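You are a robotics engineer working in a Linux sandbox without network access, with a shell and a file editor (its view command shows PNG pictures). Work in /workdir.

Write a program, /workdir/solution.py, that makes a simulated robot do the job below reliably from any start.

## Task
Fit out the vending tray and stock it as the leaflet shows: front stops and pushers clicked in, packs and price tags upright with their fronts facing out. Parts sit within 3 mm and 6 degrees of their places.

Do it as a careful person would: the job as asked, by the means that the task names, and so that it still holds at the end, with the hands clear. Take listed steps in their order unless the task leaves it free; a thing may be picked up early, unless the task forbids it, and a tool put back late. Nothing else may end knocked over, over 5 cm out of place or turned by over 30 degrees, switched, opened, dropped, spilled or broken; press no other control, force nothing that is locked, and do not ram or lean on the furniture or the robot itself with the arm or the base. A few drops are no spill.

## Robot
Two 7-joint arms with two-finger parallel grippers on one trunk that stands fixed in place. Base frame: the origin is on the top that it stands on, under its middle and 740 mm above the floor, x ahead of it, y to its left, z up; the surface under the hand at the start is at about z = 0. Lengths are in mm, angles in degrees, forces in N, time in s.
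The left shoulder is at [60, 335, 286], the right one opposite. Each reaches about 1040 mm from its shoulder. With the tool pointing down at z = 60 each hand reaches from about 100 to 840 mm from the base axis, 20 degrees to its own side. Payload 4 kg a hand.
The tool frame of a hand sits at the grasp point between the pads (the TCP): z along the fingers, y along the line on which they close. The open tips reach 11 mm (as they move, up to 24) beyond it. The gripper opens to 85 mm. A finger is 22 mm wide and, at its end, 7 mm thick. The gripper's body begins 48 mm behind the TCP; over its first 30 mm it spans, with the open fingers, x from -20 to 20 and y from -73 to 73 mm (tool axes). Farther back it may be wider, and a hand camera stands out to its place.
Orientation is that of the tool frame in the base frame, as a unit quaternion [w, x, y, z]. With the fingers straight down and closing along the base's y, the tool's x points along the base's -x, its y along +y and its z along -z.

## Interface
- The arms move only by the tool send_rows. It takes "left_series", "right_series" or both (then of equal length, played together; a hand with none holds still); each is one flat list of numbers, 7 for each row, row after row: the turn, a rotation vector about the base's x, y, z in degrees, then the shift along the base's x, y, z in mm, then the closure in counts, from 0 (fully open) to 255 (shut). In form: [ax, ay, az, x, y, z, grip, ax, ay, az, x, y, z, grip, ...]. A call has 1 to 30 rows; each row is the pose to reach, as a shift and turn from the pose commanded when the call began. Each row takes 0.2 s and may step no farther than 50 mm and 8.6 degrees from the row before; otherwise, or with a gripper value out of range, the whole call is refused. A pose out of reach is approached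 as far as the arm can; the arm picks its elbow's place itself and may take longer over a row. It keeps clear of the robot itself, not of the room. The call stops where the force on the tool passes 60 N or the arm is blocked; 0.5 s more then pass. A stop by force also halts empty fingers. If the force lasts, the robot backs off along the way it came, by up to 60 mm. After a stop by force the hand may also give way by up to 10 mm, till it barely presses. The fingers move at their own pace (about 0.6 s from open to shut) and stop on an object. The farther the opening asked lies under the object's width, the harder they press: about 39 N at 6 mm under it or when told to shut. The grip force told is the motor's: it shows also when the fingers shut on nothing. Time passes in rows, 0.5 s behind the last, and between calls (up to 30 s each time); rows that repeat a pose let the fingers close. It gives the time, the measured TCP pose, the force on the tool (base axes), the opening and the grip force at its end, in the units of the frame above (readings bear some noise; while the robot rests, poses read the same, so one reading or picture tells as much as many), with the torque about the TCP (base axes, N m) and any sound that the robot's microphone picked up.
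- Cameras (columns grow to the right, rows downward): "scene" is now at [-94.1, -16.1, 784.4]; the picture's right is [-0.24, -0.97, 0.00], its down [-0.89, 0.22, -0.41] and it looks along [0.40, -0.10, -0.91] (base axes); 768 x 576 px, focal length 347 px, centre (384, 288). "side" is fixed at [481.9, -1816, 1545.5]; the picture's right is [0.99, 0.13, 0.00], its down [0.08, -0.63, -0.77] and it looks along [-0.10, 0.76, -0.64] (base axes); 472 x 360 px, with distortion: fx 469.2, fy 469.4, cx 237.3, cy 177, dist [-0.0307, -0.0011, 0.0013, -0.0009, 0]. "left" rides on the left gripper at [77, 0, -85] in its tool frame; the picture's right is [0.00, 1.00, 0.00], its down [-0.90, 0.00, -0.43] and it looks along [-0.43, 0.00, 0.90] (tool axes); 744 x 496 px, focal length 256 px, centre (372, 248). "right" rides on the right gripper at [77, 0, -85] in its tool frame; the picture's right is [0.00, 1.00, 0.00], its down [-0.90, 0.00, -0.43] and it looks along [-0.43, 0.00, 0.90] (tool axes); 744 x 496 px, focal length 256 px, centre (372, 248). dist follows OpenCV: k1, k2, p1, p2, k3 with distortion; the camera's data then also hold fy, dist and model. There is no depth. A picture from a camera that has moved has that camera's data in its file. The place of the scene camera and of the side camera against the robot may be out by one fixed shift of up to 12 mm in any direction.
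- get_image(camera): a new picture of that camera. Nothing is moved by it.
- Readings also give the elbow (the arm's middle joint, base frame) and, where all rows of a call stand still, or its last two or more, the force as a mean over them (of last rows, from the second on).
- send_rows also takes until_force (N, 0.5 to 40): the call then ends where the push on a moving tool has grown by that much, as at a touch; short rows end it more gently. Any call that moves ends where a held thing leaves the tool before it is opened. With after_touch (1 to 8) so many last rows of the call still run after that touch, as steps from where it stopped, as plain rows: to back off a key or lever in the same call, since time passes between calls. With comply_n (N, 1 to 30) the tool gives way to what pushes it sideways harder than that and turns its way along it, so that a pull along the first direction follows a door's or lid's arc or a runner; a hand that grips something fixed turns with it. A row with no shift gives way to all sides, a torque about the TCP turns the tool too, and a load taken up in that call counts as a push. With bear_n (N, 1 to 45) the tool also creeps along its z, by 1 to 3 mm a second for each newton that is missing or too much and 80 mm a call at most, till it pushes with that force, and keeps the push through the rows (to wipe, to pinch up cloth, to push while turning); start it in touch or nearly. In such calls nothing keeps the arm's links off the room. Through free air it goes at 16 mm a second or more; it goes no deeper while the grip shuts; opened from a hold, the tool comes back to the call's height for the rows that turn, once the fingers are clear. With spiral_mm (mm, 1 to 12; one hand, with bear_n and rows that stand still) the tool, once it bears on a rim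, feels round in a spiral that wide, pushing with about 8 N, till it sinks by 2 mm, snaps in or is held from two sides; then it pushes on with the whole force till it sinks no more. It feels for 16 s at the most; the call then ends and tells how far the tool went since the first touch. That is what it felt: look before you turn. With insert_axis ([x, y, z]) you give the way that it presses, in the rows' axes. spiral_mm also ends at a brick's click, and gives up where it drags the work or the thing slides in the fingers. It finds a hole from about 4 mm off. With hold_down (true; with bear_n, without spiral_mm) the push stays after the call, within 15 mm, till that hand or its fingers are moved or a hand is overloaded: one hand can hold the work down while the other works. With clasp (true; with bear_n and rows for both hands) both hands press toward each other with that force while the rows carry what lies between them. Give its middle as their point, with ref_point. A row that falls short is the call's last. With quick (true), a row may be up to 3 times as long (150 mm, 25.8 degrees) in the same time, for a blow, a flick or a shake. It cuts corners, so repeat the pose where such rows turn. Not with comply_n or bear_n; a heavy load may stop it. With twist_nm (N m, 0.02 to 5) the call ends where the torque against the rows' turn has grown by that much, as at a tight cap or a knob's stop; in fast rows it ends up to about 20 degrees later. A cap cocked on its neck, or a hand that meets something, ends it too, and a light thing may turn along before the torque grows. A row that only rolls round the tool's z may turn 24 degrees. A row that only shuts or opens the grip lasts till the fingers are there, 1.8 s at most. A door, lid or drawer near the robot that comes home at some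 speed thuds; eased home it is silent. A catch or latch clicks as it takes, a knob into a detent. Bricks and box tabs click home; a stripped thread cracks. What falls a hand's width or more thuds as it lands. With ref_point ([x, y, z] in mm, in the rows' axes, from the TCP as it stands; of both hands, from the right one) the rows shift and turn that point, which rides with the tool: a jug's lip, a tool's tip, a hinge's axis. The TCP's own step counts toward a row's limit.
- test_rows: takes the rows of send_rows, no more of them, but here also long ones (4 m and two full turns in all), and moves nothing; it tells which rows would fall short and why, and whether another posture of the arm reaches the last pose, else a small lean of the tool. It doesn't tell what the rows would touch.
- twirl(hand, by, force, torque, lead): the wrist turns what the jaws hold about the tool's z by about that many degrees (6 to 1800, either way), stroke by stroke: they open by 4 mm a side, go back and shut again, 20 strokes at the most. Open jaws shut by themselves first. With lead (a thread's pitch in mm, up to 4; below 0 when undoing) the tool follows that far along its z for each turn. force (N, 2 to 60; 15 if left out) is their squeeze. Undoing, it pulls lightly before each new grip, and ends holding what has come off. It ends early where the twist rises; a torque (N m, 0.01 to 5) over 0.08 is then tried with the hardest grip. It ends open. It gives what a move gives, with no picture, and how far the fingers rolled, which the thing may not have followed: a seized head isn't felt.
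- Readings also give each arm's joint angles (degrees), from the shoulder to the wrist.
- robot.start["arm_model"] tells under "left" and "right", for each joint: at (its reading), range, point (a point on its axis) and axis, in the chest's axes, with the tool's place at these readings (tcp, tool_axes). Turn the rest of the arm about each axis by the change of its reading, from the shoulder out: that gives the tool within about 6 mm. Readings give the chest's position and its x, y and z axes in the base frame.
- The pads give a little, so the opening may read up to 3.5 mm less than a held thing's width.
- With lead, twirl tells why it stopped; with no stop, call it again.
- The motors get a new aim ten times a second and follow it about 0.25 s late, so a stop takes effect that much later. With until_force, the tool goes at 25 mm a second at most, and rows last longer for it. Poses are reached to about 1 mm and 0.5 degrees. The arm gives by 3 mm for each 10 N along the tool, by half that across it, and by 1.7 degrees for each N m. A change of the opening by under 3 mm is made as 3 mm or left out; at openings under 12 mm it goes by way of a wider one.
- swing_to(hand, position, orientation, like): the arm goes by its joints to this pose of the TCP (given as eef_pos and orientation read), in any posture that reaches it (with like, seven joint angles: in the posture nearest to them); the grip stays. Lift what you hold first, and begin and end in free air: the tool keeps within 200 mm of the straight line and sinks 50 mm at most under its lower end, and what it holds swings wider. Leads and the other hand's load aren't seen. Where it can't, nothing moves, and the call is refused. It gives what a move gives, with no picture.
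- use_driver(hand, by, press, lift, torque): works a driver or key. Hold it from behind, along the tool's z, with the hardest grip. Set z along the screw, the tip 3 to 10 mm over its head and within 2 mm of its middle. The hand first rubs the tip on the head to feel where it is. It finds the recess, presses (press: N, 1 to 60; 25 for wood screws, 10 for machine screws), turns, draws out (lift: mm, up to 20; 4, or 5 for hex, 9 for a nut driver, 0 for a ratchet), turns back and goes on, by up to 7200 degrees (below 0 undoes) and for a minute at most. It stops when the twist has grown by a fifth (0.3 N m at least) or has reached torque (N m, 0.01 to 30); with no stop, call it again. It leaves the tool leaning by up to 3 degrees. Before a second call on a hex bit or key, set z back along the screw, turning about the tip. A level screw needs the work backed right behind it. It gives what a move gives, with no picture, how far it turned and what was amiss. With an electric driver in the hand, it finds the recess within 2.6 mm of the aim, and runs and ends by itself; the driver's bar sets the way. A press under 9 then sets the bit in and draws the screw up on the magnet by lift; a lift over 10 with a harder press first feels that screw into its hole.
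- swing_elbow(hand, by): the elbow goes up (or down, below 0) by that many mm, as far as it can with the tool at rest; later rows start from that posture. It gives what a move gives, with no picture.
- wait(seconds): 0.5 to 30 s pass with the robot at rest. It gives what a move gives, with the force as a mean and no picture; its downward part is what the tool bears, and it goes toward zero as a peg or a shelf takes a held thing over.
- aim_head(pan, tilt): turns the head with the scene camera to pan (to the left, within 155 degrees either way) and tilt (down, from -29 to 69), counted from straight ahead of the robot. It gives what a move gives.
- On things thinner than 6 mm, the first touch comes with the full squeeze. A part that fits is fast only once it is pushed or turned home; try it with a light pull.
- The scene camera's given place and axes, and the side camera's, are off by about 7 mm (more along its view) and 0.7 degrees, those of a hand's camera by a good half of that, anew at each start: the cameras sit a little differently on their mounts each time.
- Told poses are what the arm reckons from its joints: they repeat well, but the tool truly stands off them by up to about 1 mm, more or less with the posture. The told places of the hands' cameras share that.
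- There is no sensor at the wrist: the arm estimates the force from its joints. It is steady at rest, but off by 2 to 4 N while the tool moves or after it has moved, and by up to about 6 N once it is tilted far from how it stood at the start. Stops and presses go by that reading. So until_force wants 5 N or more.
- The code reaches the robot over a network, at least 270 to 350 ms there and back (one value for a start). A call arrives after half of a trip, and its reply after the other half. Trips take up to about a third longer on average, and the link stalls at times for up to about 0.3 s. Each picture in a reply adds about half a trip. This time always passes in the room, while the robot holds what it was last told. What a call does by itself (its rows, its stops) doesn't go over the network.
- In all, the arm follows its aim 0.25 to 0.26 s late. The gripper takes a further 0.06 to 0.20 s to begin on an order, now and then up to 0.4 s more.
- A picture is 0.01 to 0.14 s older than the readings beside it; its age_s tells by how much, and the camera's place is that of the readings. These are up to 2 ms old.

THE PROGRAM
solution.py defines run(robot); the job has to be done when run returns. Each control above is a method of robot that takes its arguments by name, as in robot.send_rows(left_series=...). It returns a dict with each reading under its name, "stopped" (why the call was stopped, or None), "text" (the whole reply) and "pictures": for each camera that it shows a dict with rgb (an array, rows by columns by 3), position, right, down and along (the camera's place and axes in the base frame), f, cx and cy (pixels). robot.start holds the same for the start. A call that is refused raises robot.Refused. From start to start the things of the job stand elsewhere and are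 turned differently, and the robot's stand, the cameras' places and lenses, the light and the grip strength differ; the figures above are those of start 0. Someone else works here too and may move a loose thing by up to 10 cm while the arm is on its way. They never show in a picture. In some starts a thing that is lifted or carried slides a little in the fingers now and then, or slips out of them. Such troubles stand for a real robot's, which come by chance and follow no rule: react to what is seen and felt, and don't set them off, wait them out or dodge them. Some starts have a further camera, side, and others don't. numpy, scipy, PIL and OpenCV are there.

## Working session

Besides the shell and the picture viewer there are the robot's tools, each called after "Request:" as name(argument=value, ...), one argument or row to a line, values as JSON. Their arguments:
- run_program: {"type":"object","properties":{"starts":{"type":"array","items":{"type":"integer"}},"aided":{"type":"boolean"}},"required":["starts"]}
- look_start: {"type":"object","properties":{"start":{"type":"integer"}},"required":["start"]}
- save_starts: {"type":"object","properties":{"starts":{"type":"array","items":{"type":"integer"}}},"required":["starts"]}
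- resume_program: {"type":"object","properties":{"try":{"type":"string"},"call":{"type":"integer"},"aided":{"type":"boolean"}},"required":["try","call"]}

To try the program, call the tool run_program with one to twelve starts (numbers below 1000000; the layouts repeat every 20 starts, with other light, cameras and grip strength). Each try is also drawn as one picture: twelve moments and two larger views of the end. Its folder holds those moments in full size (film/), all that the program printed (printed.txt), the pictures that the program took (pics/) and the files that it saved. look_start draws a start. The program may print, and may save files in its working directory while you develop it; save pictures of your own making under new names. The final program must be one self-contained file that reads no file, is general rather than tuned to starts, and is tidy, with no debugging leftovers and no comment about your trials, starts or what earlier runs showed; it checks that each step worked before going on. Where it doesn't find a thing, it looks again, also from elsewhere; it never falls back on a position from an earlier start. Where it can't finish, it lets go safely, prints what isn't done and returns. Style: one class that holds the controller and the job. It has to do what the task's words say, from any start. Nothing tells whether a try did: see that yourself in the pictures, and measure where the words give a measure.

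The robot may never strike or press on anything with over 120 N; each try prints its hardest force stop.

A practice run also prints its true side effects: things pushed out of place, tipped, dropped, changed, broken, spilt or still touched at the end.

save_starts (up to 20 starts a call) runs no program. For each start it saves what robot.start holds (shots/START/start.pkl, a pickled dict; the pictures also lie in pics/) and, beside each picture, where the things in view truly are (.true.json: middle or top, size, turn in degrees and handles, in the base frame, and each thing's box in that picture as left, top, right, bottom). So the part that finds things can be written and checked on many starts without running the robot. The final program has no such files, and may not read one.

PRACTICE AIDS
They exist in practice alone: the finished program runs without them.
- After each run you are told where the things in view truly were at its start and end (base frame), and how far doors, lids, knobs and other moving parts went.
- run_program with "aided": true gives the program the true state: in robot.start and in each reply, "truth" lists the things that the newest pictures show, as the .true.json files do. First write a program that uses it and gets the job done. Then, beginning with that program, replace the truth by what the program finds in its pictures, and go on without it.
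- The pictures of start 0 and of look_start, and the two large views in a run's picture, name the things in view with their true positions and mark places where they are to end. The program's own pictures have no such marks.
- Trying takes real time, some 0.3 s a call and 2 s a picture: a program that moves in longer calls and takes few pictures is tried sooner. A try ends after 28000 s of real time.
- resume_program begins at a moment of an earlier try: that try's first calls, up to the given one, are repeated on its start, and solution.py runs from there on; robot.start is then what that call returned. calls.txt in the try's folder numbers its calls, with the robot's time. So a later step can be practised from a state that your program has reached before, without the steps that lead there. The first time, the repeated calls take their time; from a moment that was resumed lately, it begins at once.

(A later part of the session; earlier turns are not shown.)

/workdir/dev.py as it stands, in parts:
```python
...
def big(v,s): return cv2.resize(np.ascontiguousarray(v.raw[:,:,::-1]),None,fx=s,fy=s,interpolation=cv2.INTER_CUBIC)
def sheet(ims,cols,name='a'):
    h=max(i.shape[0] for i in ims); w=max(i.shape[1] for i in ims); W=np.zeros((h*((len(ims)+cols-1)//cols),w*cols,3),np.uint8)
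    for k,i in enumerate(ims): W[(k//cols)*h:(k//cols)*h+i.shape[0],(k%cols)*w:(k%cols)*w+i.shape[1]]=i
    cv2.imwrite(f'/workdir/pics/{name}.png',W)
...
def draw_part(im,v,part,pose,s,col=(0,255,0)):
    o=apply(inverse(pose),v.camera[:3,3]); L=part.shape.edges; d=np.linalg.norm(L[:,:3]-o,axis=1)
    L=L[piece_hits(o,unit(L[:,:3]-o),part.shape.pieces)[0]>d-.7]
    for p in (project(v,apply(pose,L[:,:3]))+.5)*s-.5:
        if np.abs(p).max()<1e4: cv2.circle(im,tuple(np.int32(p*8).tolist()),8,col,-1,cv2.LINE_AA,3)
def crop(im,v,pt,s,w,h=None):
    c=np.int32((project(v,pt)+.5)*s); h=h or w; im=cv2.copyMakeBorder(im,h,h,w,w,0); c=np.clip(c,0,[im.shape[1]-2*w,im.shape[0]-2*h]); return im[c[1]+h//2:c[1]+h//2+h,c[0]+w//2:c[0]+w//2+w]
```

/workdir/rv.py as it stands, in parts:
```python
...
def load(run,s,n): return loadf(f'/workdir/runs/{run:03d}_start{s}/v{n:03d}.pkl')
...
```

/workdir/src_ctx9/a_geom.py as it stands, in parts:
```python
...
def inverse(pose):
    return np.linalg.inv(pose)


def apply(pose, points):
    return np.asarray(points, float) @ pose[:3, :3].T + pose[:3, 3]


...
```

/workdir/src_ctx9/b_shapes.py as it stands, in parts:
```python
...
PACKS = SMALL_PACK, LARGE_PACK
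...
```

```bash
cd /workdir; cat src/e_plan.py; cat lg.sh; cat foot.py | head -120
```

```text
# ---------------------------------------------------------------- grasps and routes

def grasps_of(shape, *pinches):
    """Tool poses in the part's frame. A pinch gives the closing axis, the span that it closes on,
    the areas where the pads may bear, how deep they go, and the step from one grasp to the next."""
    rows = []
    for axis, span, areas, depths, step in pinches:
        closing, (u, v), width = np.eye(3)[axis], np.delete(np.eye(3), axis, 0), span[1] - span[0]
        cloud = np.array([a * u + b * v for us, vs in areas for a in np.arange(us[0] + 0.5, us[1])
                          for b in np.arange(vs[0] + 0.5, vs[1])]) + np.mean(span) * closing
        for angle in np.radians(np.arange(0, 360, 15)):
            approach = np.cos(angle) * u + np.sin(angle) * v
            across = np.cross(closing, approach)
            along, side = cloud @ approach, cloud @ across
            count = int(np.ptp(side) / 2 / step)
            for offset, depth in itertools.product(side.mean() + step * np.arange(-count, count + 1), depths):
                band = np.abs(side - offset) < 11
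                tip = along[band].min() - 0.5 + depth
                met = band & (along < tip)
                for way in (1, -1) if met.sum() >= 48 else ():
                    pose = shift(*np.mean(span) * closing + offset * across + (tip - tip_reach(width)) * approach)
                    pose[:3, :3] = np.c_[way * across, way * closing, approach]
                    rows.append((pose, width, met.sum(), cloud[met].mean(0), depth))
    pose, width, area, contact, depth = map(np.array, zip(*rows))
    free = hand_clearance(pose, width + 1.5, shape.boxes) > 0.3
    return Record(pose=pose[free], width=width[free], area=area[free], contact=contact[free], depth=depth[free])


def hand_clearance(tools, gaps, boxes, enough=10.0):
    """Clearance of the hand at each of these poses and openings."""
    found = np.zeros(len(tools))
    for gap in np.unique(gaps):
        found[gaps == gap] = clearance(placed(tools[gaps == gap], gripper_boxes(gap)), boxes, enough)
    return found


def pack_grasps(shape):
    x, y, z = ((-size / 2, size / 2) for size in shape.size)
    z = (0, shape.size[2])
    return grasps_of(shape, (1, y, [(x, z)], (23, 16), 7), (0, x, [(y, z)], (23,), 9))


DIVIDER.grasps = grasps_of(DIVIDER, (1, (-2, 2), [((-69.5, 69.5), (0, 40))], (18,), 6),
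                           (2, (0, 40), [((-75, 75), (-2, 2))], (3.6,), 3))
STOP.grasps = grasps_of(STOP, (0, (4, 7), [((-25, 25), (6, 30))], (13,), 4),
                        (1, (-25, 25), [((-7, 7), (0, 6)), ((4, 7), (6, 30))], (9, 11.5, 16), 4))
PUSHER.grasps = grasps_of(PUSHER, (0, (-12.5, -8.5), [((-20, 20), (6, 50))], (15,), 4),
                          (1, (-20, 20), [((-12, 12), (0, 6)), ((-12.5, -8.5), (6, 50))], (14, 22), 5))
TAG.grasps = grasps_of(TAG, (0, (-2, 2), [((-21, 21), (0, 32))], (13,), 4),
                       (1, (-21, 21), [((-2, 2), (0, 32))], (3.6,), 4),
                       (2, (0, 32), [((-2, 2), (-21, 21))], (3.6,), 4))
SMALL_PACK.grasps, LARGE_PACK.grasps = pack_grasps(SMALL_PACK), pack_grasps(LARGE_PACK)


def arm_boxes(hand, elbow, wrist):
    return np.array([limb(SHOULDERS[hand], elbow, 48), limb(elbow, wrist, 45)])


def lean_of(tools):
    return np.degrees(np.arccos(np.clip(-tools[..., 2, 2], -1, 1)))


def reach_cost(hand, tools):
    """How awkward each tool pose is for this arm; infinite where it is out of reach.

    A straight wrist and an upper arm that leans back are shunned, as the arm may turn over there."""
    joints, elbow, wrist = arm_postures(SHOULDERS[hand], SIDE[hand], tools[..., None, :, :], SWIVELS)
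    cost = np.where(elbow[..., 2] > 200, strain(joints, SWIVELS), np.inf).min(-1)
    outward, upper_arm = (wrist - SHOULDERS[hand])[..., 0, :2], (elbow - SHOULDERS[hand])[..., 0, :2]
    forward = np.degrees(np.arcsin(np.sum(upper_arm * unit(outward), -1) / UPPER_ARM))
    from_mast = np.linalg.norm(wrist[..., 0, :2] - (-40, 0), axis=-1)
    usable = ((np.linalg.norm(outward, axis=-1) > 150) & (forward > -2) & (from_mast > 150)
              & (np.abs(joints[..., 0, 6]) < 168))
    cost += ramp(from_mast, 230, 150) + 2 * ramp(joints[..., 5].min(-1), 24, 8) + 3 * ramp(forward, 16, -2) ** 2
    return np.where(usable, cost, np.inf)


def tightness(gaps, least, ample):
    """Cost of a clearance: none where it is ample, infinite below the least."""
    return np.where(gaps > least, 2.5 * ramp(gaps, ample, least) ** 2, np.inf)


def grasp_costs(hand, part, pose, boxes, rise, extras):
    """Cost of each of the part's grasps with the part at this pose and the hand going up or down over it,
    shut or open, and the opening to use."""
    grasps = part.shape.grasps
    tools = pose @ grasps.pose
    cost, opening = np.full(len(tools), np.inf), grasps.width + extras[0]
    low = boxes[:, 2, 3] + boxes[:, 3, 2] < PLATE + 1
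    ledges, own = boxes[low & (boxes[:, 2, 3] > 0)], placed(pose, part.shape.boxes)

    def room(gaps):
        return np.min([hand_clearance(raised(tools[which], height), gaps, boxes[~low])
                       for height in (0, 18, 36, rise)], 0)

    which = np.nonzero(lean_of(tools) < 62)[0]
    base = (reach_cost(hand, tools[which]) + reach_cost(hand, raised(tools[which], rise))) / 2
    fine = np.isfinite(base)
    fine[fine] = hand_clearance(tools[which[fine]], grasps.width[which[fine]], boxes[low]) > 0.1
    which, base = which[fine], base[fine] + (lean_of(tools[which[fine]]) / 45) ** 2
    shut = room(grasps.width[which])
    for k, extra in enumerate(extras):
        gaps = np.minimum(grasps.width[which] + extra, 85)
        trial = base + 0.4 * k + tightness(np.minimum(shut, room(gaps)), 0.8, 6)
        trial += tightness(hand_clearance(tools[which], gaps, ledges), 0.1, 3)
        trial[hand_clearance(tools[which], gaps, own) < 1] = np.inf
        better = trial < cost[which]
        cost[which[better]], opening[which[better]] = trial[better], gaps[better]
    return cost, opening


def hold_costs(part):
    """How poorly each grasp holds the part."""
    grasps = part.shape.grasps
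    lever = np.linalg.norm(np.cross(grasps.contact - part.shape.middle, grasps.pose[:, :3, 1]), axis=1)
    return 1.5 * ramp(grasps.area, 300, 40) + 0.5 * lever / part.shape.size.max()


def seating_costs(part):
    """How poorly each grasp serves to set the part in its place while the hand camera watches it."""
    grasps = part.shape.grasps
    along = np.argmax(part.shape.size[:2])
    cost = (grasps.contact[:, along] / (0.15 * part.shape.size[along])) ** 2 + (lean_of(grasps.pose) / 25) ** 2
    if part.shape is DIVIDER:
        cost[np.abs(81.5 - grasps.contact[:, 0] * np.sign(grasps.pose[:, 0, 0]) - 72) > 22] = np.inf
    thin = np.abs(grasps.pose[:, 1 - along, 1]) > 0.9
    if part.shape in PACKS:
        return cost + 4.0 * thin + (grasps.contact[:, 0] / 3) ** 2 + (lean_of(grasps.pose) / 15) ** 2
    return cost + 4.0 * ~thin


def hands_apart(first, first_width, seconds, second_widths):
    """Least gap between two hands on one part, as the second comes open and the first leaves open."""
    shut, loose = placed(first, gripper_boxes(first_width)), gripper_boxes(min(first_width + 12, 85))
    leaving = np.concatenate([placed(first @ shift(z=-back), loose) for back in (0, 25, 50)])
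    coming = [hand_clearance(seconds @ shift(z=-back), np.minimum(second_widths + 16, 85), shut, 15.0)
              for back in (0, 25, 50)]
    return np.min(coming + [hand_clearance(seconds, second_widths, leaving, 15.0)], 0)


def meeting_place(giver, first, second, spots, boxes):
    """Where to hold a part out so that both hands reach their grasps of it: (cost, its pose)."""
    down = unit(first[:3, 2] + second[:3, 2] + 1e-3 * first[:3, 0])
    across = -SIDE[giver] * unit(first[:3, 2] - second[:3, 2] + 1e-3 * first[:3, 0])
    level = np.eye(4)
    level[:3, :3] = Rotation.align_vectors([-Z, Y], [down, across])[0].as_matrix()
    level = level @ shift(*-(first[:3, 3] + second[:3, 3]) / 2)
    turns = np.array(list(itertools.product((0, -25, 25, -50, 50), (0, -20, 20), (0, -25, 25))))
    poses = np.concatenate([shift(*spot) @ turn("z", turns[:, 0]) @ turn("x", turns[:, 1])
                            @ turn("y", turns[:, 2]) @ level for spot in spots])
    cost = np.repeat(0.15 * np.arange(len(spots)), len(turns))
    for hand, grasp in ((giver, first), (OTHER[giver], second)):
        for back in (0, 60):
            cost += 0.5 * reach_cost(hand, poses @ grasp @ shift(z=-back))
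        cost += (lean_of(poses @ grasp) / 90) ** 2
    for k in np.argsort(cost)[:12]:
        hands = placed(poses[k] @ np.array([first, second]), gripper_boxes(60))
        if np.isfinite(cost[k]) and clearance(hands, boxes).min() > 25:
            return cost[k], poses[k]
    return np.inf, None


def sweep(hand, start, goal, roll, bulge):
    """Tool poses from start to goal, with the wrist going straight (bulge 0) or round the shoulder (1),
    and the last joint, now at roll, turning evenly."""
    shoulder, share = SHOULDERS[hand], np.linspace(0, 1, 33)[:, None]
    a, b = (pose[:3, 3] - HAND_LENGTH * pose[:3, 2] - shoulder for pose in (start, goal))
    wrist = a + share * (b - a)
    arc = np.exp(np.log(a[0] + 1j * a[1]) * (1 - share) + np.log(b[0] + 1j * b[1]) * share)
    wrist[:, :2] += bulge * (np.c_[arc.real, arc.imag] - wrist[:, :2])
    tilt = Rotation.align_vectors([goal[:3, 2]], [start[:3, 2]])[0].as_rotvec()
    poses = np.tile(np.eye(4), (len(share), 1, 1))
    poses[:, :3, :3] = Rotation.from_rotvec(share * tilt).as_matrix() @ start[:3, :3]
    poses[:, :3, 3] = shoulder + wrist + HAND_LENGTH * poses[:, :3, 2]
    rolls = arm_postures(shoulder, SIDE[hand], np.concatenate([poses, [goal]]), SWIVELS[0])[0][:, 6]
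    along = np.unwrap(rolls[:-1], period=360)
    along += 360 * np.round((roll - along[0]) / 360)
    return poses @ turn("z", SIDE[hand] * (along[0] + share[:, 0] * (rolls[-1] - along[0]) - along))


def drawn_in(hand, poses):
    """Tool poses moved level toward the shoulder where they would stretch the arm too far."""
    line = poses[:, :3, 3] - HAND_LENGTH * poses[:, :3, 2] - SHOULDERS[hand]
    excess = np.linalg.norm(line[:, :2], axis=1) - np.sqrt(np.maximum(STRETCH ** 2 - line[:, 2] ** 2, 0))
    poses = poses.copy()
    poses[:, :2, 3] -= unit(line[:, :2]) * np.maximum(excess, 0)[:, None]
    return poses


def routes(hand, start, goal, roll, load, boxes, lowest):
    """Rows for low ways from start to goal, up, across and down, on which hand and load stay clear, best first.
    Only the boxes that are close at either end may be passed closely."""
    ends = np.array([clearance(placed(np.array([start, goal]), load), box[None], 6.0) for box in boxes])
    if ends[:, 1].min() < -1:
        return
    boxes, ways = grown(boxes, ends.min(1, keepdims=True) - 6), []
    for bulge in (0, 0.4, 0.7, 1):
        across, best = sweep(hand, start, goal, roll, bulge), (np.inf, [])
        for level in np.unique(np.maximum((0, 40, 65, 95, 130, 180, 280), lowest)):
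            if level / 100 > best[0]:
                break
            poses = across.copy()
            poses[:, 2, 3] += np.maximum(level - corners(placed(poses, load))[..., 2].min((1, 2)), 0)
            poses = drawn_in(hand, poses)
            legs = [start, poses[0]], poses, [poses[-1], goal]
            upright = [between(*leg, share) for leg in legs[::2] for share in np.linspace(0, 1, 6)]
            awkward = reach_cost(hand, poses[2:-2])
            cost = (level / 100 + tightness(clearance(placed(poses, load), boxes).min(), 4.5, 20)
                    + 0.2 * np.minimum(awkward, 5).max() + 0.7 * np.isinf(awkward).sum())
            if cost < best[0] and clearance(placed(np.array(upright), load), boxes).min() > 4.5:
                best = cost, legs
        ways += [best] if best[1] else []
    for _, legs in sorted(ways, key=lambda way: way[0]):
        rows = []
        for leg in legs:
            if max(apart(leg[0], leg[-1])) > 0.5:
                rows += rows[-1:] + in_steps(leg, 42.0, 8.0)
        yield rows


def in_steps(poses, length, angle):
    """A path resampled so that no step is longer or turns more than this."""
    effort = np.cumsum([0] + [max(np.divide(apart(a, b), (length, angle))) + 1e-6
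                              for a, b in zip(poses, poses[1:])])
    marks = np.interp(np.linspace(0, effort[-1], int(effort[-1]) + 2)[1:], effort, np.arange(len(poses)))
    return [between(poses[k], poses[k + 1], mark - k)
            for mark, k in zip(marks, np.minimum(marks.astype(int), len(poses) - 2))]
#!/bin/bash
# lg.sh run start from to [grep]
awk -v a=$3 -v b=$4 '$1>=a && $1<=b' runs/$(printf %03d $1)_start$2/log.txt | sed 's/  */ /g; s/STOP.* \(\[[^]]*\] e \)/STOP \1/; s/\] e \(\[[^]]*\]\)\[[^]]*\]/] e\1/; s/true-est/T-E/' | grep -E "${5:-.}" | cut -c1-150


# ==== development logging (not part of the final program)
import pickle as _pk, time as _tm, traceback as _tb
np.set_printoptions(precision=1, suppress=True, linewidth=200)
_LOG = open("log.txt", "w"); _N = [0]; _J = [None]
def _L(*a): print(f"{_J[0].state['clock']:6.1f}", *a, file=_LOG, flush=True)
def _d(a, b): return f"{(a - b)[:3, 3]}{turn_between(b, a)}"
def _snap(self):
    return dict(state={k: v for k, v in self.state.items() if k not in ("pictures", "arm_model")}, gaps=dict(self.gaps), mounts=self.mounts, tray=self.tray, bench=self.bench, leaflet=self.leaflet, shunned=list(self.shunned),
                parts=[{**vars(p), "views": [], "shape": p.shape.name, "place": None if not p.place else [q is p.place for q in self.places].index(True)} for p in self.parts])
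def _wrap(name, after=None, before=None):
    f = getattr(Stocker, name)
    def g(self, *a, **k):
        _J[0] = self
        c = before(self, *a, **k) if before else None
        try: r = f(self, *a, **k)
        except Exception as e:
            if not getattr(e, "told", 0): e.told = 1; _L("!!", name, e)
            raise
        if after: after(self, r, c, *a, **k)
        return r
    setattr(Stocker, name, g)
def _look(self, view, c, cam):
    _N[0] += 1; view.n = _N[0]
    _pk.dump(dict(_snap(self), cam=cam, pic={**_PIC[0], "rgb": cv2.imencode(".png", _PIC[0]["rgb"])[1]}, truth=_PIC[1]), open(f"v{_N[0]:03d}.pkl", "wb"))
    p = self.held(cam) if cam in SIDE else None
    _L("look", _N[0], cam, "call", _PIC[2], np.round(self.state.get(cam + "_joint angles", [])).astype(int), *(("HELD", _true(p, self.tool(cam) @ p.grip)) if p else ()))
def _send(self, r, c, hand, poses, **k):
    s = self.state; t = [l[:200] for l in s["text"].split("\n") if not l.startswith(("left_", "right_", "chest", "head", "clock", "left joints", "right joints", "stopped in"))]
    _L("  ", hand[0], len(poses), k.get("until_force", ""), "STOP " + s["stopped"][10:75] if s["stopped"] else "", np.array(s[hand + "_eef_pos"]), "e", _d(self.tool(hand), poses[-1]), "F", np.array(s[hand + "_wrist_force"]), "g", s[hand + "_finger_gap"], s[hand + "_finger_force"], *t)
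def _true(part, pose=None):
    pose = part.pose if pose is None else pose
    c = apply(pose, part.shape.middle)
    m = [t for t in _PIC[1] or [] if np.allclose(sorted(t["size"]), sorted(part.shape.size), atol=1.1) and np.linalg.norm(c - t["centre"]) < 25]
    m.sort(key=lambda t: np.linalg.norm(c - t["centre"]))
    return f"true-est {m[0]['centre'] - c} yaw {wrap(m[0]['yaw'] + 90 - np.degrees(np.arctan2(pose[1, 0], pose[0, 0]))):.0f} tilt {m[0]['tilt']}" if m else ""
def _note(self, r, c, part, f):
    _L("    note", part.colour, part.shape.name, apply(part.pose, part.shape.middle), f"{len(part.views) * part.fallen}v t{np.degrees(np.arccos(np.clip(part.pose[2, 2], -1, 1))):.0f} m{f.merit:.2f} sh{f.share:.2f} L{f.lead:.0f}", _true(part))
_PIC = [None, None, 0, ""]
_wrap("look", _look); _wrap("send", _send); _wrap("note", _note)
_wrap("track_tray", lambda s, r, c, v: _L("  tray", _d(s.tray, c), "same" if c is s.tray else ""), lambda s, v: s.tray)
_wrap("plan", lambda s, r, c, *a: _L("  plan", r.hand, f"{r.cost:.1f}", "handed" if r.handed else "", r.tool[:3, 3], f"lean {lean_of(r.tool):.0f} open {r.opening:.0f} cpu {_tm.process_time() - c:.1f}"), lambda *a: _tm.process_time())
_wrap("survey", lambda s, r, c: _L("survey", s.tray[:2, 3], f"{heading(s.tray, DIVIDER):.2f} {heading(s.bench, DIVIDER):.2f}", s.bench[:2, 3], s.leaflet[:2, 3], {k: (m[:3, 3], turn_between(np.eye(4), m)) for k, m in s.mounts.items()}, "missing", [p.shape.name for p in s.missing()]))
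_sf = seat_fit
def seat_fit(views, part, seat, *a):
    f = _sf(views, part, seat, *a)
    _L("  FIT", part.colour, part.shape.name, f"m{f.merit:.2f} sh{f.share:.2f} L{f.lead:.0f}", apply(f.pose - seat, part.shape.middle), f"{difference(part.shape, f.pose, seat)[1]:.1f}", _true(part, seat)); return f
_wrap("stir", lambda s, r, c, h, g: _L("  STIR", r, c[0], "->", (s.tool(h) - g)[:3, 3], f"{s.state['clock'] - c[1]:.0f}s"), lambda s, h, g: ((s.tool(h) - g)[:3, 3], s.state["clock"]))
_wrap("lower", lambda s, r, c, h, g, p: _L("  LOW", (s.tool(h) - g)[:3, 3]))
_wrap("seat", lambda s, r, c, p, pl, se: _L("OK", pl.name))
def _fill(s):
    _L("== fill", [p.name for p in s.open_places()[:1]], "call", _PIC[2]); _pk.dump(_snap(s), open(f"c{_PIC[2]:04d}.pkl", "wb"))
_wrap("fill", None, _fill)
for _n in ("hand_over", "free_hands", "search", "put_down", "press", "move_aside", "unwind", "inspect", "withdraw", "view_of"): _wrap(_n, None, lambda s, *a, _n=_n: _L("-", _n))
_wrap("reaches", lambda s, r, c, h, p: _L("  test", h[0], len(p), p[-1][:3, 3], _PIC[3][:150]) if not r or _N[0] < 1 else None)
_wrap("pick"); _wrap("bring")
class _Proxy:
    def __init__(s, r): s._r = r; s.start = r.start; s.Refused = r.Refused
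    def __getattr__(s, n):
        def g(**k):
            _PIC[2] += 1; r = getattr(s._r, n)(**k)
            if n == "get_image": _PIC[:2] = r["pictures"][k["camera"]], r.get("truth")
            if n == "test_rows": _PIC[3] = r["text"]
            return r
        return g
def restore(job, c):
    S = {x.name: x for x in (DIVIDER, STOP, PUSHER, TAG, SMALL_PACK, LARGE_PACK)}
    for k in ("gaps", "mounts", "tray", "bench", "leaflet", "shunned"): setattr(job, k, c[k])
    for p, q in zip(job.parts, c["parts"]):
        vars(p).update(q, shape=S[q["shape"]], place=None if q["place"] is None else job.places[q["place"]])
        if p.place: p.place.part = p
def run(robot):
    job = Stocker(_Proxy(robot)); _J[0] = job
    if RESUME:
        restore(job, _pk.loads(RESUME)); job.survey = lambda: None
    if ONLY: job.open_places = lambda: [job.places[k] for k in ONLY if not job.places[k].part]; job.inspect = lambda: None
    try: job.work()
    except Exception: print(_tb.format_exc()[-300:]); _L(_tb.format_exc())
    print("cpu", round(_tm.process_time()), "clock", job.state["clock"])
```

```bash
cd /workdir; grep -n "purple small\|LOW\|FIT" runs/018_start95/log.txt | tail -60; cat rv.py
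```

```text
635: 872.8   FIT white divider m0.85 sh1.00 L0 [0.2 0.5 0. ] 0.0 
636: 872.8   FIT white divider m0.81 sh1.00 L0 [0.2 0.2 0. ] 0.1 
637: 872.8   FIT white divider m0.83 sh0.77 L0 [0.2 0.2 0. ] 0.1 
638: 872.8   FIT purple price tag m0.82 sh0.82 L3 [ 0.9  0.6 -0. ] 0.2 
639: 872.8   FIT red price tag m0.85 sh0.81 L4 [ 0.7  0.4 -0. ] 0.1 
640: 872.8   FIT teal price tag m0.79 sh0.80 L3 [ 0.7  0.9 -0. ] 0.1 
641: 872.8   FIT purple small pack m0.74 sh0.95 L7 [-0.6 -0.3 -0. ] 0.1 
647: 880.1     note purple small pack [ 148.5 -323.1   37. ] 0v t0 m0.86 sh1.00 L6 
651: 883.6     note purple small pack [ 147.8 -323.5   37. ] 0v t0 m0.85 sh1.00 L7 
656: 888.7 == fill ['purple small pack at x -49, y 70'] call 436
665: 895.0 == fill ['purple small pack at x -49, y 70'] call 440
682: 935.0   FIT white divider m0.85 sh1.00 L0 [0.2 0.4 0. ] 0.0 
683: 935.0   FIT white divider m0.84 sh1.00 L0 [0.4 0.1 0. ] 0.0 
684: 935.0   FIT white divider m0.78 sh1.00 L0 [ 0.3 -0.1  0. ] 0.1 
685: 935.0   FIT white divider m0.78 sh0.77 L0 [ 0.4 -0.1  0. ] 0.2 
686: 935.0   FIT purple price tag m0.72 sh0.74 L3 [ 1.1  0.3 -0. ] 0.1 
687: 935.0   FIT red price tag m0.83 sh0.80 L2 [ 0.8  0.1 -0. ] 0.1 
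688: 935.0   FIT teal price tag m0.79 sh0.82 L3 [ 0.7  0.6 -0. ] 0.1 
689: 935.0   FIT purple small pack m0.73 sh0.95 L6 [-0.7 -0.6 -0. ] 0.1 
695: 953.1     note purple small pack [ 148.3 -323.4   37. ] 1v t0 m0.81 sh1.00 L5 
700: 955.9     note purple small pack [ 148.1 -323.4   37. ] 1v t0 m0.78 sh1.00 L4 
705: 957.9     note purple small pack [ 148.1 -323.4   37. ] 1v t0 m0.80 sh1.00 L4 
712: 957.9 == fill ['purple small pack at x -49, y 70'] call 462
729:1012.5   FIT white divider m0.84 sh1.00 L0 [0.5 0.5 0. ] 0.1 
730:1012.5   FIT white divider m0.87 sh1.00 L0 [0.6 0.2 0. ] 0.0 
731:1012.5   FIT white divider m0.79 sh1.00 L0 [ 0.7 -0.   0. ] 0.1 
732:1012.5   FIT white divider m0.79 sh0.77 L0 [0.6 0.1 0. ] 0.1 
733:1012.5   FIT purple price tag m0.77 sh0.82 L3 [ 1.2  0.6 -0. ] 0.2 
734:1012.5   FIT red price tag m0.81 sh0.75 L3 [ 1.2  0.2 -0. ] 0.1 
735:1012.5   FIT teal price tag m0.72 sh0.79 L3 [ 1.2  0.6 -0. ] 0.1 
736:1012.5   FIT purple small pack m0.72 sh0.95 L7 [-0.2 -0.5  0. ] 0.1 
742:1029.1     note purple small pack [ 148.4 -323.6   37. ] 1v t0 m0.80 sh1.00 L5 
747:1031.2     note purple small pack [ 148.2 -323.3   37. ] 1v t0 m0.81 sh1.00 L5 
752:1033.8     note purple small pack [ 148.5 -323.3   37. ] 1v t0 m0.80 sh1.00 L5 
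762:1055.5     note purple small pack [ 146.9 -322.9   36.9] 2v t3 m0.86 sh1.00 L4 
766:1060.0     note purple small pack [ 145.8 -322.7   37.4] 2v t5 m0.85 sh1.00 L4 
777:1084.3 == fill ['purple small pack at x -49, y 70'] call 502
782:1091.5     note purple small pack [ 375.1 -421.7   37. ] 0v t0 m0.75 sh1.00 L4 
789:1094.9     note purple small pack [ 374.8 -421.9   37. ] 0v t0 m0.74 sh1.00 L4 
804:1119.5   LOW [ 0.3 -0.3  3.9]
810:1124.3   FIT purple small pack m0.63 sh0.93 L3 [ 0.7 -0.   0. ] 0.3 
811:1124.3 OK purple small pack at x -49, y 70
836:1160.5   LOW [ 0.   0.7 -0.7]
842:1165.5   FIT teal small pack m0.73 sh0.99 L2 [ 0.4  1.2 -0. ] 0.2 
867:1213.9   LOW [-0.5  0.  -0.3]
873:1218.7   FIT teal small pack m0.72 sh0.91 L4 [-0.6  0.6  0. ] 0.1 
894:1262.1   LOW [ 0.2 -0.3 -0.2]
900:1266.8   FIT red large pack m0.76 sh0.95 L3 [-0.  -0.4  0. ] 0.2 
911:1275.9   FIT white divider m0.69 sh0.63 L0 [0.8 0.6 0. ] 0.1 
912:1275.9   FIT white divider m0.59 sh0.72 L0 [0.6 0.2 0. ] 0.0 
913:1275.9   FIT white divider m0.65 sh0.71 L0 [0.8 0.1 0. ] 0.1 
914:1275.9   FIT white divider m0.76 sh0.63 L0 [0.6 0.1 0. ] 0.1 
915:1275.9   FIT purple price tag m0.83 sh0.80 L3 [ 1.1  0.4 -0. ] 0.2 
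916:1275.9   FIT red price tag m0.86 sh0.81 L2 [0.7 0.2 0. ] 0.0 
917:1275.9   FIT teal price tag m0.77 sh0.80 L2 [ 1.3  1.1 -0. ] 0.1 
918:1275.9   FIT purple small pack m0.68 sh0.79 L2 [ 0.2 -0.2 -0. ] 0.2 
919:1275.9   FIT purple small pack m0.68 sh0.90 L2 [ 0.6  0.3 -0. ] 0.1 
920:1275.9   FIT teal small pack m0.75 sh0.78 L1 [ 0.5  0.9 -0. ] 0.3 
921:1275.9   FIT teal small pack m0.75 sh0.88 L4 [ 0.4  0.5 -0. ] 0.2 
922:1275.9   FIT red large pack m0.73 sh0.97 L10 [0.1 0.1 0. ] 0.1 
from dev import *
SH={x.name:x for x in (DIVIDER,STOP,PUSHER,TAG,SMALL_PACK,LARGE_PACK)}
def restore(job,c):
    for k in ("gaps","mounts","tray","bench","leaflet","shunned"): setattr(job,k,c[k])
    for p,q in zip(job.parts,c["parts"]):
        vars(p).update(q,shape=SH[q["shape"]],place=None if q["place"] is None else job.places[q["place"]])
        if p.place: p.place.part=p
def loadf(f):
    d=pickle.load(open(f,'rb'))
    if 'pic' not in d:
        J=Stocker(Record(start=d['state'])); restore(J,d); return J
    pic=dict(d['pic'],rgb=cv2.imdecode(d['pic']['rgb'],1))
    J=Stocker(Record(start=d['state'],get_image=lambda camera:{'pictures':{camera:pic}})); restore(J,d)
    v=J.look(d['cam']); v.raw=pic['rgb']; v.file=f; return J,v,d['truth']
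def load(run,s,n): return loadf(f'/workdir/runs/{run:03d}_start{s}/v{n:03d}.pkl')
def overlay(J,v,s=2,tray=None):
    im=big(v,s)
    for p in J.parts:
        if p.hand: draw_part(im,v,p,J.tool(p.hand)@p.grip,s,(0,0,255))
        elif p.pose is not None: draw_part(im,v,p,p.pose,s)
    return im
if __name__=='__main__':
    run,s=map(int,sys.argv[1:3]); ims=[]
    for n in sys.argv[3:]:
        J,v,t=load(run,s,int(n.rstrip('r'))); z=2 if len(sys.argv)==4 else 1
        ims.append(big(v,z) if n.endswith('r') else overlay(J,v,z))
    sheet(ims,min(2,len(ims)))
```

```bash
cd /workdir; sed -n 776,812p runs/018_start95/log.txt | cut -c1-190; grep -n "^ *[0-9.]* look" runs/018_start95/log.txt | tail -16 | cut -c1-80; cat t16.py; cat dev.py
```

```text
1084.3    r 4   [ 365.8 -435.8   81.1] e [-0.9  0.3  0. ][-0.3  0.  -0.1] F [-0.1  0.6 -1.2] g 57.5 0.0
1084.3 == fill ['purple small pack at x -49, y 70'] call 502
1084.3   plan right 0.6  [ 376.2 -420.    72.1] lean 0 open 64 cpu 1.1
1088.2    r 5   [ 365.4 -436.   141.4] e [-0.4 -0.2  0.3][-0.1 -0.1 -0. ] F [ 1.1  1.  -0.7] g 57.5 0.1
1091.5    r 9   [ 376.1 -419.9  145.1] e [-0.1  0.1  0.1][-0.3 -0.2 -0.1] F [0.1 0.6 0. ] g 63.6 0.0
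1091.5 look 85 right call 506 [-66  37 -74 120  44  56  28]
1091.5     note purple small pack [ 375.1 -421.7   37. ] 0v t0 m0.75 sh1.00 L4 
1091.5     note red large pack [ 528.1 -422.1   52.5] 0v t0 m0.79 sh1.00 L8 
1091.5     note teal small pack [ 408.4 -313.5   37. ] 0v t0 m0.77 sh1.00 L4 
1091.5     note teal small pack [ 312.  -301.4   37. ] 0v t0 m0.67 sh1.00 L4 
1091.5   plan right -0.4  [ 375.1 -421.7   72.1] lean 0 open 64 cpu 1.0
1094.9    r 1   [ 374.6 -420.7  126.8] e [-0.5  1.  -0.3][-0.2 -0.1 -0.3] F [0.8 1.4 1.6] g 63.6 0.1
1094.9 look 86 right call 509 [-65  40 -72 122  48  55  25]
1094.9     note purple small pack [ 374.8 -421.9   37. ] 0v t0 m0.74 sh1.00 L4 
1094.9     note red large pack [ 528.1 -422.3   52.5] 0v t0 m0.80 sh1.00 L14 
1094.9     note teal small pack [ 408.1 -313.7   37. ] 0v t0 m0.76 sh1.00 L5 
1094.9     note teal small pack [ 311.6 -301.6   37. ] 0v t0 m0.66 sh1.00 L7 
1094.9   plan right -0.4  [ 374.8 -421.9   72.1] lean 0 open 64 cpu 1.0
1097.9    r 1   [ 374.9 -422.1  122.8] e [ 0.1 -0.2 -0.3][-0.  -0.2  0.1] F [-0.1  1.6  2. ] g 63.6 0.1
1101.4    r 13 9  [ 374.7 -421.6   72.1] e [-0.1  0.3  0. ][-0.  -0.2  0.1] F [-1.2  1.   2. ] g 63.6 0.1
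1103.0    r 2   [ 374.5 -421.7   72.2] e [-0.3  0.2  0.1][-0.2 -0.3  0.1] F [-0.8  0.9  1.9] g 50.0 18.3
1104.7    r 4   [ 373.9 -421.6  117.3] e [-0.6  0.1  0.1][0.2 0.1 0. ] F [-0.7 -0.4 -1.3] g 50.0 18.5
1110.4    r 21   [285.4 -29.3 165.9] e [-0.2  0.2 -0.3][0.1 0.2 0.2] F [-0.3  0.1  0.3] g 50.0 18.3
1110.4 look 87 right call 516 [  4  51 -85 110  53  74  73] HELD 
1110.4   tray [-0.   0.7  0. ][ 0.  0. -0.] 
1112.2    r 1   [285.6 -28.9 163.8] e [-0.1 -0.2 -0.4][0.1 0.2 0.2] F [-0.7  0.   0.9] g 50.0 18.3
1113.3    r 1 8  [285.5 -28.9 162.7] e [-0.2 -0.2  0.5][0.1 0.2 0.2] F [-0.4  1.   0.4] g 50.0 17.9
1119.5    r 28 7 STOP  row 27 (right hand): the force on the tool changed by as much as [286.  -29.   88.1] e [ 0.3 -0.3  8.9][ 0.  -0.2  0.1] F [0.5 0.4 2.7] g 50.0 17.7
1119.5   LOW [ 0.3 -0.3  3.9]
1121.0    r 2   [286.  -28.9  88. ] e [ 0.   0.1 -0.1][0. 0. 0.] F [0.5 0.7 2.3] g 57.1 0.1
1122.5    r 3   [285.7 -29.  133.7] e [-0.3 -0.1  0.7][0.1 0.  0. ] F [-0.7  0.  -2.4] g 57.5 0.1
1124.3    r 2   [286.  -74.4 153.6] e [ 0.1 -0.4 -0. ][-0. -0.  0.] F [0.3 1.2 0.4] g 57.5 0.0
1124.3 look 88 right call 524 [ -3  50 -87 118  54  71  73]
1124.3   tray [ 0.  -0.2  0. ][0. 0. 0.] 
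1124.3   FIT purple small pack m0.63 sh0.93 L3 [ 0.7 -0.   0. ] 0.3 
1124.3 OK purple small pack at x -49, y 70
1124.3 == fill ['teal small pack at x -22, y -70'] call 524
788:1094.9 look 86 right call 509 [-65  40 -72 122  48  55  25]
799:1110.4 look 87 right call 516 [  4  51 -85 110  53  74  73] HELD 
808:1124.3 look 88 right call 524 [ -3  50 -87 118  54  71  73]
817:1133.7 look 89 right call 527 [-45  38 -71 117  44  58  26]
822:1137.5 look 90 right call 530 [-44  39 -69 118  45  56  25]
831:1152.8 look 91 right call 537 [-22  51 -93 124  55  71  83] HELD 
840:1165.5 look 92 right call 545 [-14  50 -90 120  54  72  80]
850:1186.3 look 93 left call 551 [ 56  68 -53  34  48  90  88]
854:1190.5 look 94 left call 554 [ 56  68 -53  36  48  88  87]
862:1204.5 look 95 left call 561 [ 38  52 -59  75  44  76  83] HELD 
871:1218.7 look 96 left call 569 [ 32  49 -59  86  44  70  82]
881:1237.6 look 97 right call 575 [-43  44 -55  92  39  65 -37]
889:1253.1 look 98 right call 582 [ -5  24 -65 115  27  57 -73] HELD 
898:1266.8 look 99 right call 590 [  6  29 -60 111  30  57 -80]
905:1269.3 look 100 right call 593 [ -7  26 -64 110  27  61 -68]
908:1275.9 look 101 right call 596 [  -4   59 -109  118   54   90   60]
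# crops round a point in recorded views: run start x,y,z half n...
from rv import *
run,s=map(int,sys.argv[1:3]); P=np.array(list(map(float,sys.argv[3].split(',')))); half=float(sys.argv[4]); ims=[]
for n in sys.argv[5:]:
    J,v,T=load(run,s,int(n)); z=int(np.clip(round(420/(2*half*256/np.linalg.norm(v.camera[:3,3]-P))),1,8))
    im=big(v,z); ims.append(crop(im,v,P,z,420))
sheet(ims,3)
import pickle,glob,json,time,sys
for f in sorted(glob.glob('/workdir/src/[a-f]_*.py')): exec(compile(open(f).read(),f,'exec'))
np.set_printoptions(precision=2,suppress=True,linewidth=170)
def tool_of(r,h):
    T=shift(*r[h+'_eef_pos']); T[:3,:3]=Rotation.from_quat(r[h+'_orientation'],scalar_first=True).as_matrix(); return T
def hand_view(pic,r,h,name=''):
    v=make_view(pic); v.hand=h; v.name=name; v.tool=tool_of(r,h); v.raw=pic['rgb']; v.gap=r[h+'_finger_gap']
    v.screens=placed(v.tool,gripper_boxes(v.gap)[:-3]); v.blind=box_mask(v,grown(v.screens,4)); return v
def snapview(f,h):
    d=pickle.load(open(f,'rb')); return hand_view(d['pic'],d['r'],h,f.split('snap_')[1][:-4])
def calib(views,tray):
    S=[]
    for v in views:
        sc,p=match_tray(v,tray[:2,3],30,[np.degrees(np.arctan2(tray[1,0],tray[0,0]))],1.5)
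        p,e,n=fit_lines(v,STRIPES,p,np.array([5,5,8,1,1,2.]),reaches=(7,4,2)); S.append((v,e)); v.q=(round(sc,2),n)
    return calibrate(S,tray)
def setcam(v,mounts):
    v.camera=v.told@mounts[v.hand]; v.blind=box_mask(v,grown(v.screens,1.5))
def draw_boxes(im,v,B,s=1,col=(0,255,0)):
    for c in corners(B):
        if ((c-v.camera[:3,3])@v.camera[:3,2]).min()<5: continue
        p=(project(v,c)+.5)*s-.5
        for i in range(8):
            for b in(1,2,4):
                if not i&b: cv2.line(im,tuple(np.int32(p[i]*8).tolist()),tuple(np.int32(p[i|b]*8).tolist()),col,1,cv2.LINE_AA,3)
def big(v,s): return cv2.resize(np.ascontiguousarray(v.raw[:,:,::-1]),None,fx=s,fy=s,interpolation=cv2.INTER_CUBIC)
def sheet(ims,cols,name='a'):
    h=max(i.shape[0] for i in ims); w=max(i.shape[1] for i in ims); W=np.zeros((h*((len(ims)+cols-1)//cols),w*cols,3),np.uint8)
    for k,i in enumerate(ims): W[(k//cols)*h:(k//cols)*h+i.shape[0],(k%cols)*w:(k%cols)*w+i.shape[1]]=i
    cv2.imwrite(f'/workdir/pics/{name}.png',W)
def pyaw(T): return np.degrees(np.arctan2(T[1,0],T[0,0]))
def ortho(v,frame,a,b,plane,val,s=8,gain=1.0,gamma=.7):
    """a: (axis,from,to) across ; b: (axis,from,to) down ; plane axis = val"""
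    ua=np.arange(a[1],a[2],np.sign(a[2]-a[1])/s); ub=np.arange(b[1],b[2],np.sign(b[2]-b[1])/s)
    P=np.zeros((len(ub),len(ua),3)); P[...,a[0]]=ua[None]; P[...,b[0]]=ub[:,None]; P[...,plane]=val
    px=project(v,apply(frame,P)).astype(np.float32)
    im=cv2.remap(np.ascontiguousarray(v.raw[:,:,::-1]),px[...,0],px[...,1],cv2.INTER_CUBIC)
    im=np.clip(255*(im/255.*gain)**gamma,0,255).astype(np.uint8)
    st=1 if s>=10 else 2 if s>=5 else 10 if s>=1.5 else 20; lab=5 if s>=10 else 10 if s>=4 else 20 if s>=2 else 100 if s<1.5 else 50
    for k,(ax,f,t) in enumerate((a,b)):
        for u in range(int(min(f,t)),int(max(f,t))+1):
            if u%st: continue
            p=int(round(abs(u-f)*s)); L=12 if u%lab==0 else 5
            cv2.line(im,(p,0) if k==0 else (0,p),(p,L) if k==0 else (L,p),(0,255,255),1)
            if u%lab==0: cv2.putText(im,str(u),(p-12,24) if k==0 else (14,p+4),0,.4,(0,255,255),1)
    return im
def draw_part(im,v,part,pose,s,col=(0,255,0)):
    o=apply(inverse(pose),v.camera[:3,3]); L=part.shape.edges; d=np.linalg.norm(L[:,:3]-o,axis=1)
    L=L[piece_hits(o,unit(L[:,:3]-o),part.shape.pieces)[0]>d-.7]
    for p in (project(v,apply(pose,L[:,:3]))+.5)*s-.5:
        if np.abs(p).max()<1e4: cv2.circle(im,tuple(np.int32(p*8).tolist()),8,col,-1,cv2.LINE_AA,3)
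def crop(im,v,pt,s,w,h=None):
    c=np.int32((project(v,pt)+.5)*s); h=h or w; im=cv2.copyMakeBorder(im,h,h,w,w,0); c=np.clip(c,0,[im.shape[1]-2*w,im.shape[0]-2*h]); return im[c[1]+h//2:c[1]+h//2+h,c[0]+w//2:c[0]+w//2+w]
```

```bash
cd /workdir; export OMP_NUM_THREADS=1; cat > t19.py <<'E'
from rv import *
run,s=map(int,sys.argv[1:3]); k=int(sys.argv[3]); ims=[]
for n in sys.argv[4:]:
    J,v,T=load(run,s,int(n)); pl=J.places[k]; seat=J.tray@pl.pose; P=apply(seat,(0,0,60))
    z=int(np.clip(round(520/(2*55*256/np.linalg.norm(v.camera[:3,3]-P))),1,8))
    im=big(v,z)
    for q in J.places:
        if q.shape in PACKS and q.colour==pl.colour: draw_part(im,v,q,J.tray@q.pose,z)
    ims.append(crop(im,v,P,z,520)); print(n,apply(inverse(seat),v.camera[:3,3]))
sheet(ims,3)
E
python3 t19.py 18 95 14 87 88 92 99 101 102
```

```text
87 [-74.77   1.2  239.81]
88 [-75.42 -44.18 226.53]
92 [-48.35 -93.45 229.93]
99 [ 88.81 -26.66 250.71]
101 [-104.28  -67.88  278.11]Traceback (most recent call last):
  File "/workdir/t19.py", line 4, in <module>
    J,v,T=load(run,s,int(n)); pl=J.places[k]; seat=J.tray@pl.pose; P=apply(seat,(0,0,60))
          ~~~~^^^^^^^^^^^^^^
  File "/workdir/rv.py", line 15, in load
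    def load(run,s,n): return loadf(f'/workdir/runs/{run:03d}_start{s}/v{n:03d}.pkl')
                              ~~~~~^^^^^^^^^^^^^^^^^^^^^^^^^^^^^^^^^^^^^^^^^^^^^^^^^^
  File "/workdir/rv.py", line 9, in loadf
    d=pickle.load(open(f,'rb'))
                  ~~~~^^^^^^^^
FileNotFoundError: [Errno 2] No such file or directory: '/workdir/runs/018_start95/v102.pkl'
```

View /workdir/pics/a.png

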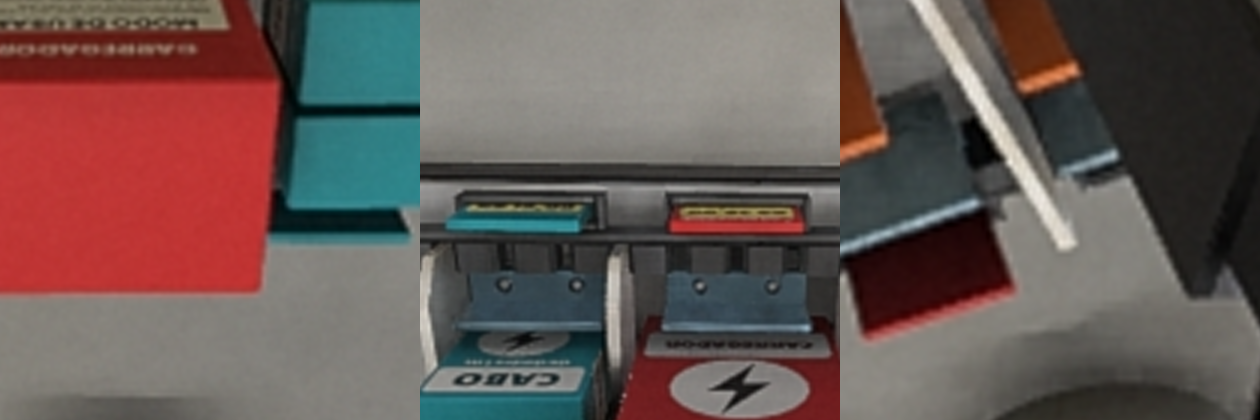

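```bash
cd /workdir; export OMP_NUM_THREADS=1; python3 t19.py 18 95 14 87 88 92 99 100 101
```

```text
87 [-74.77   1.2  239.81]
88 [-75.42 -44.18 226.53]
92 [-48.35 -93.45 229.93]
99 [ 88.81 -26.66 250.71]
100 [123.07 -71.79 278.51]
101 [-104.28  -67.88  278.11]
```

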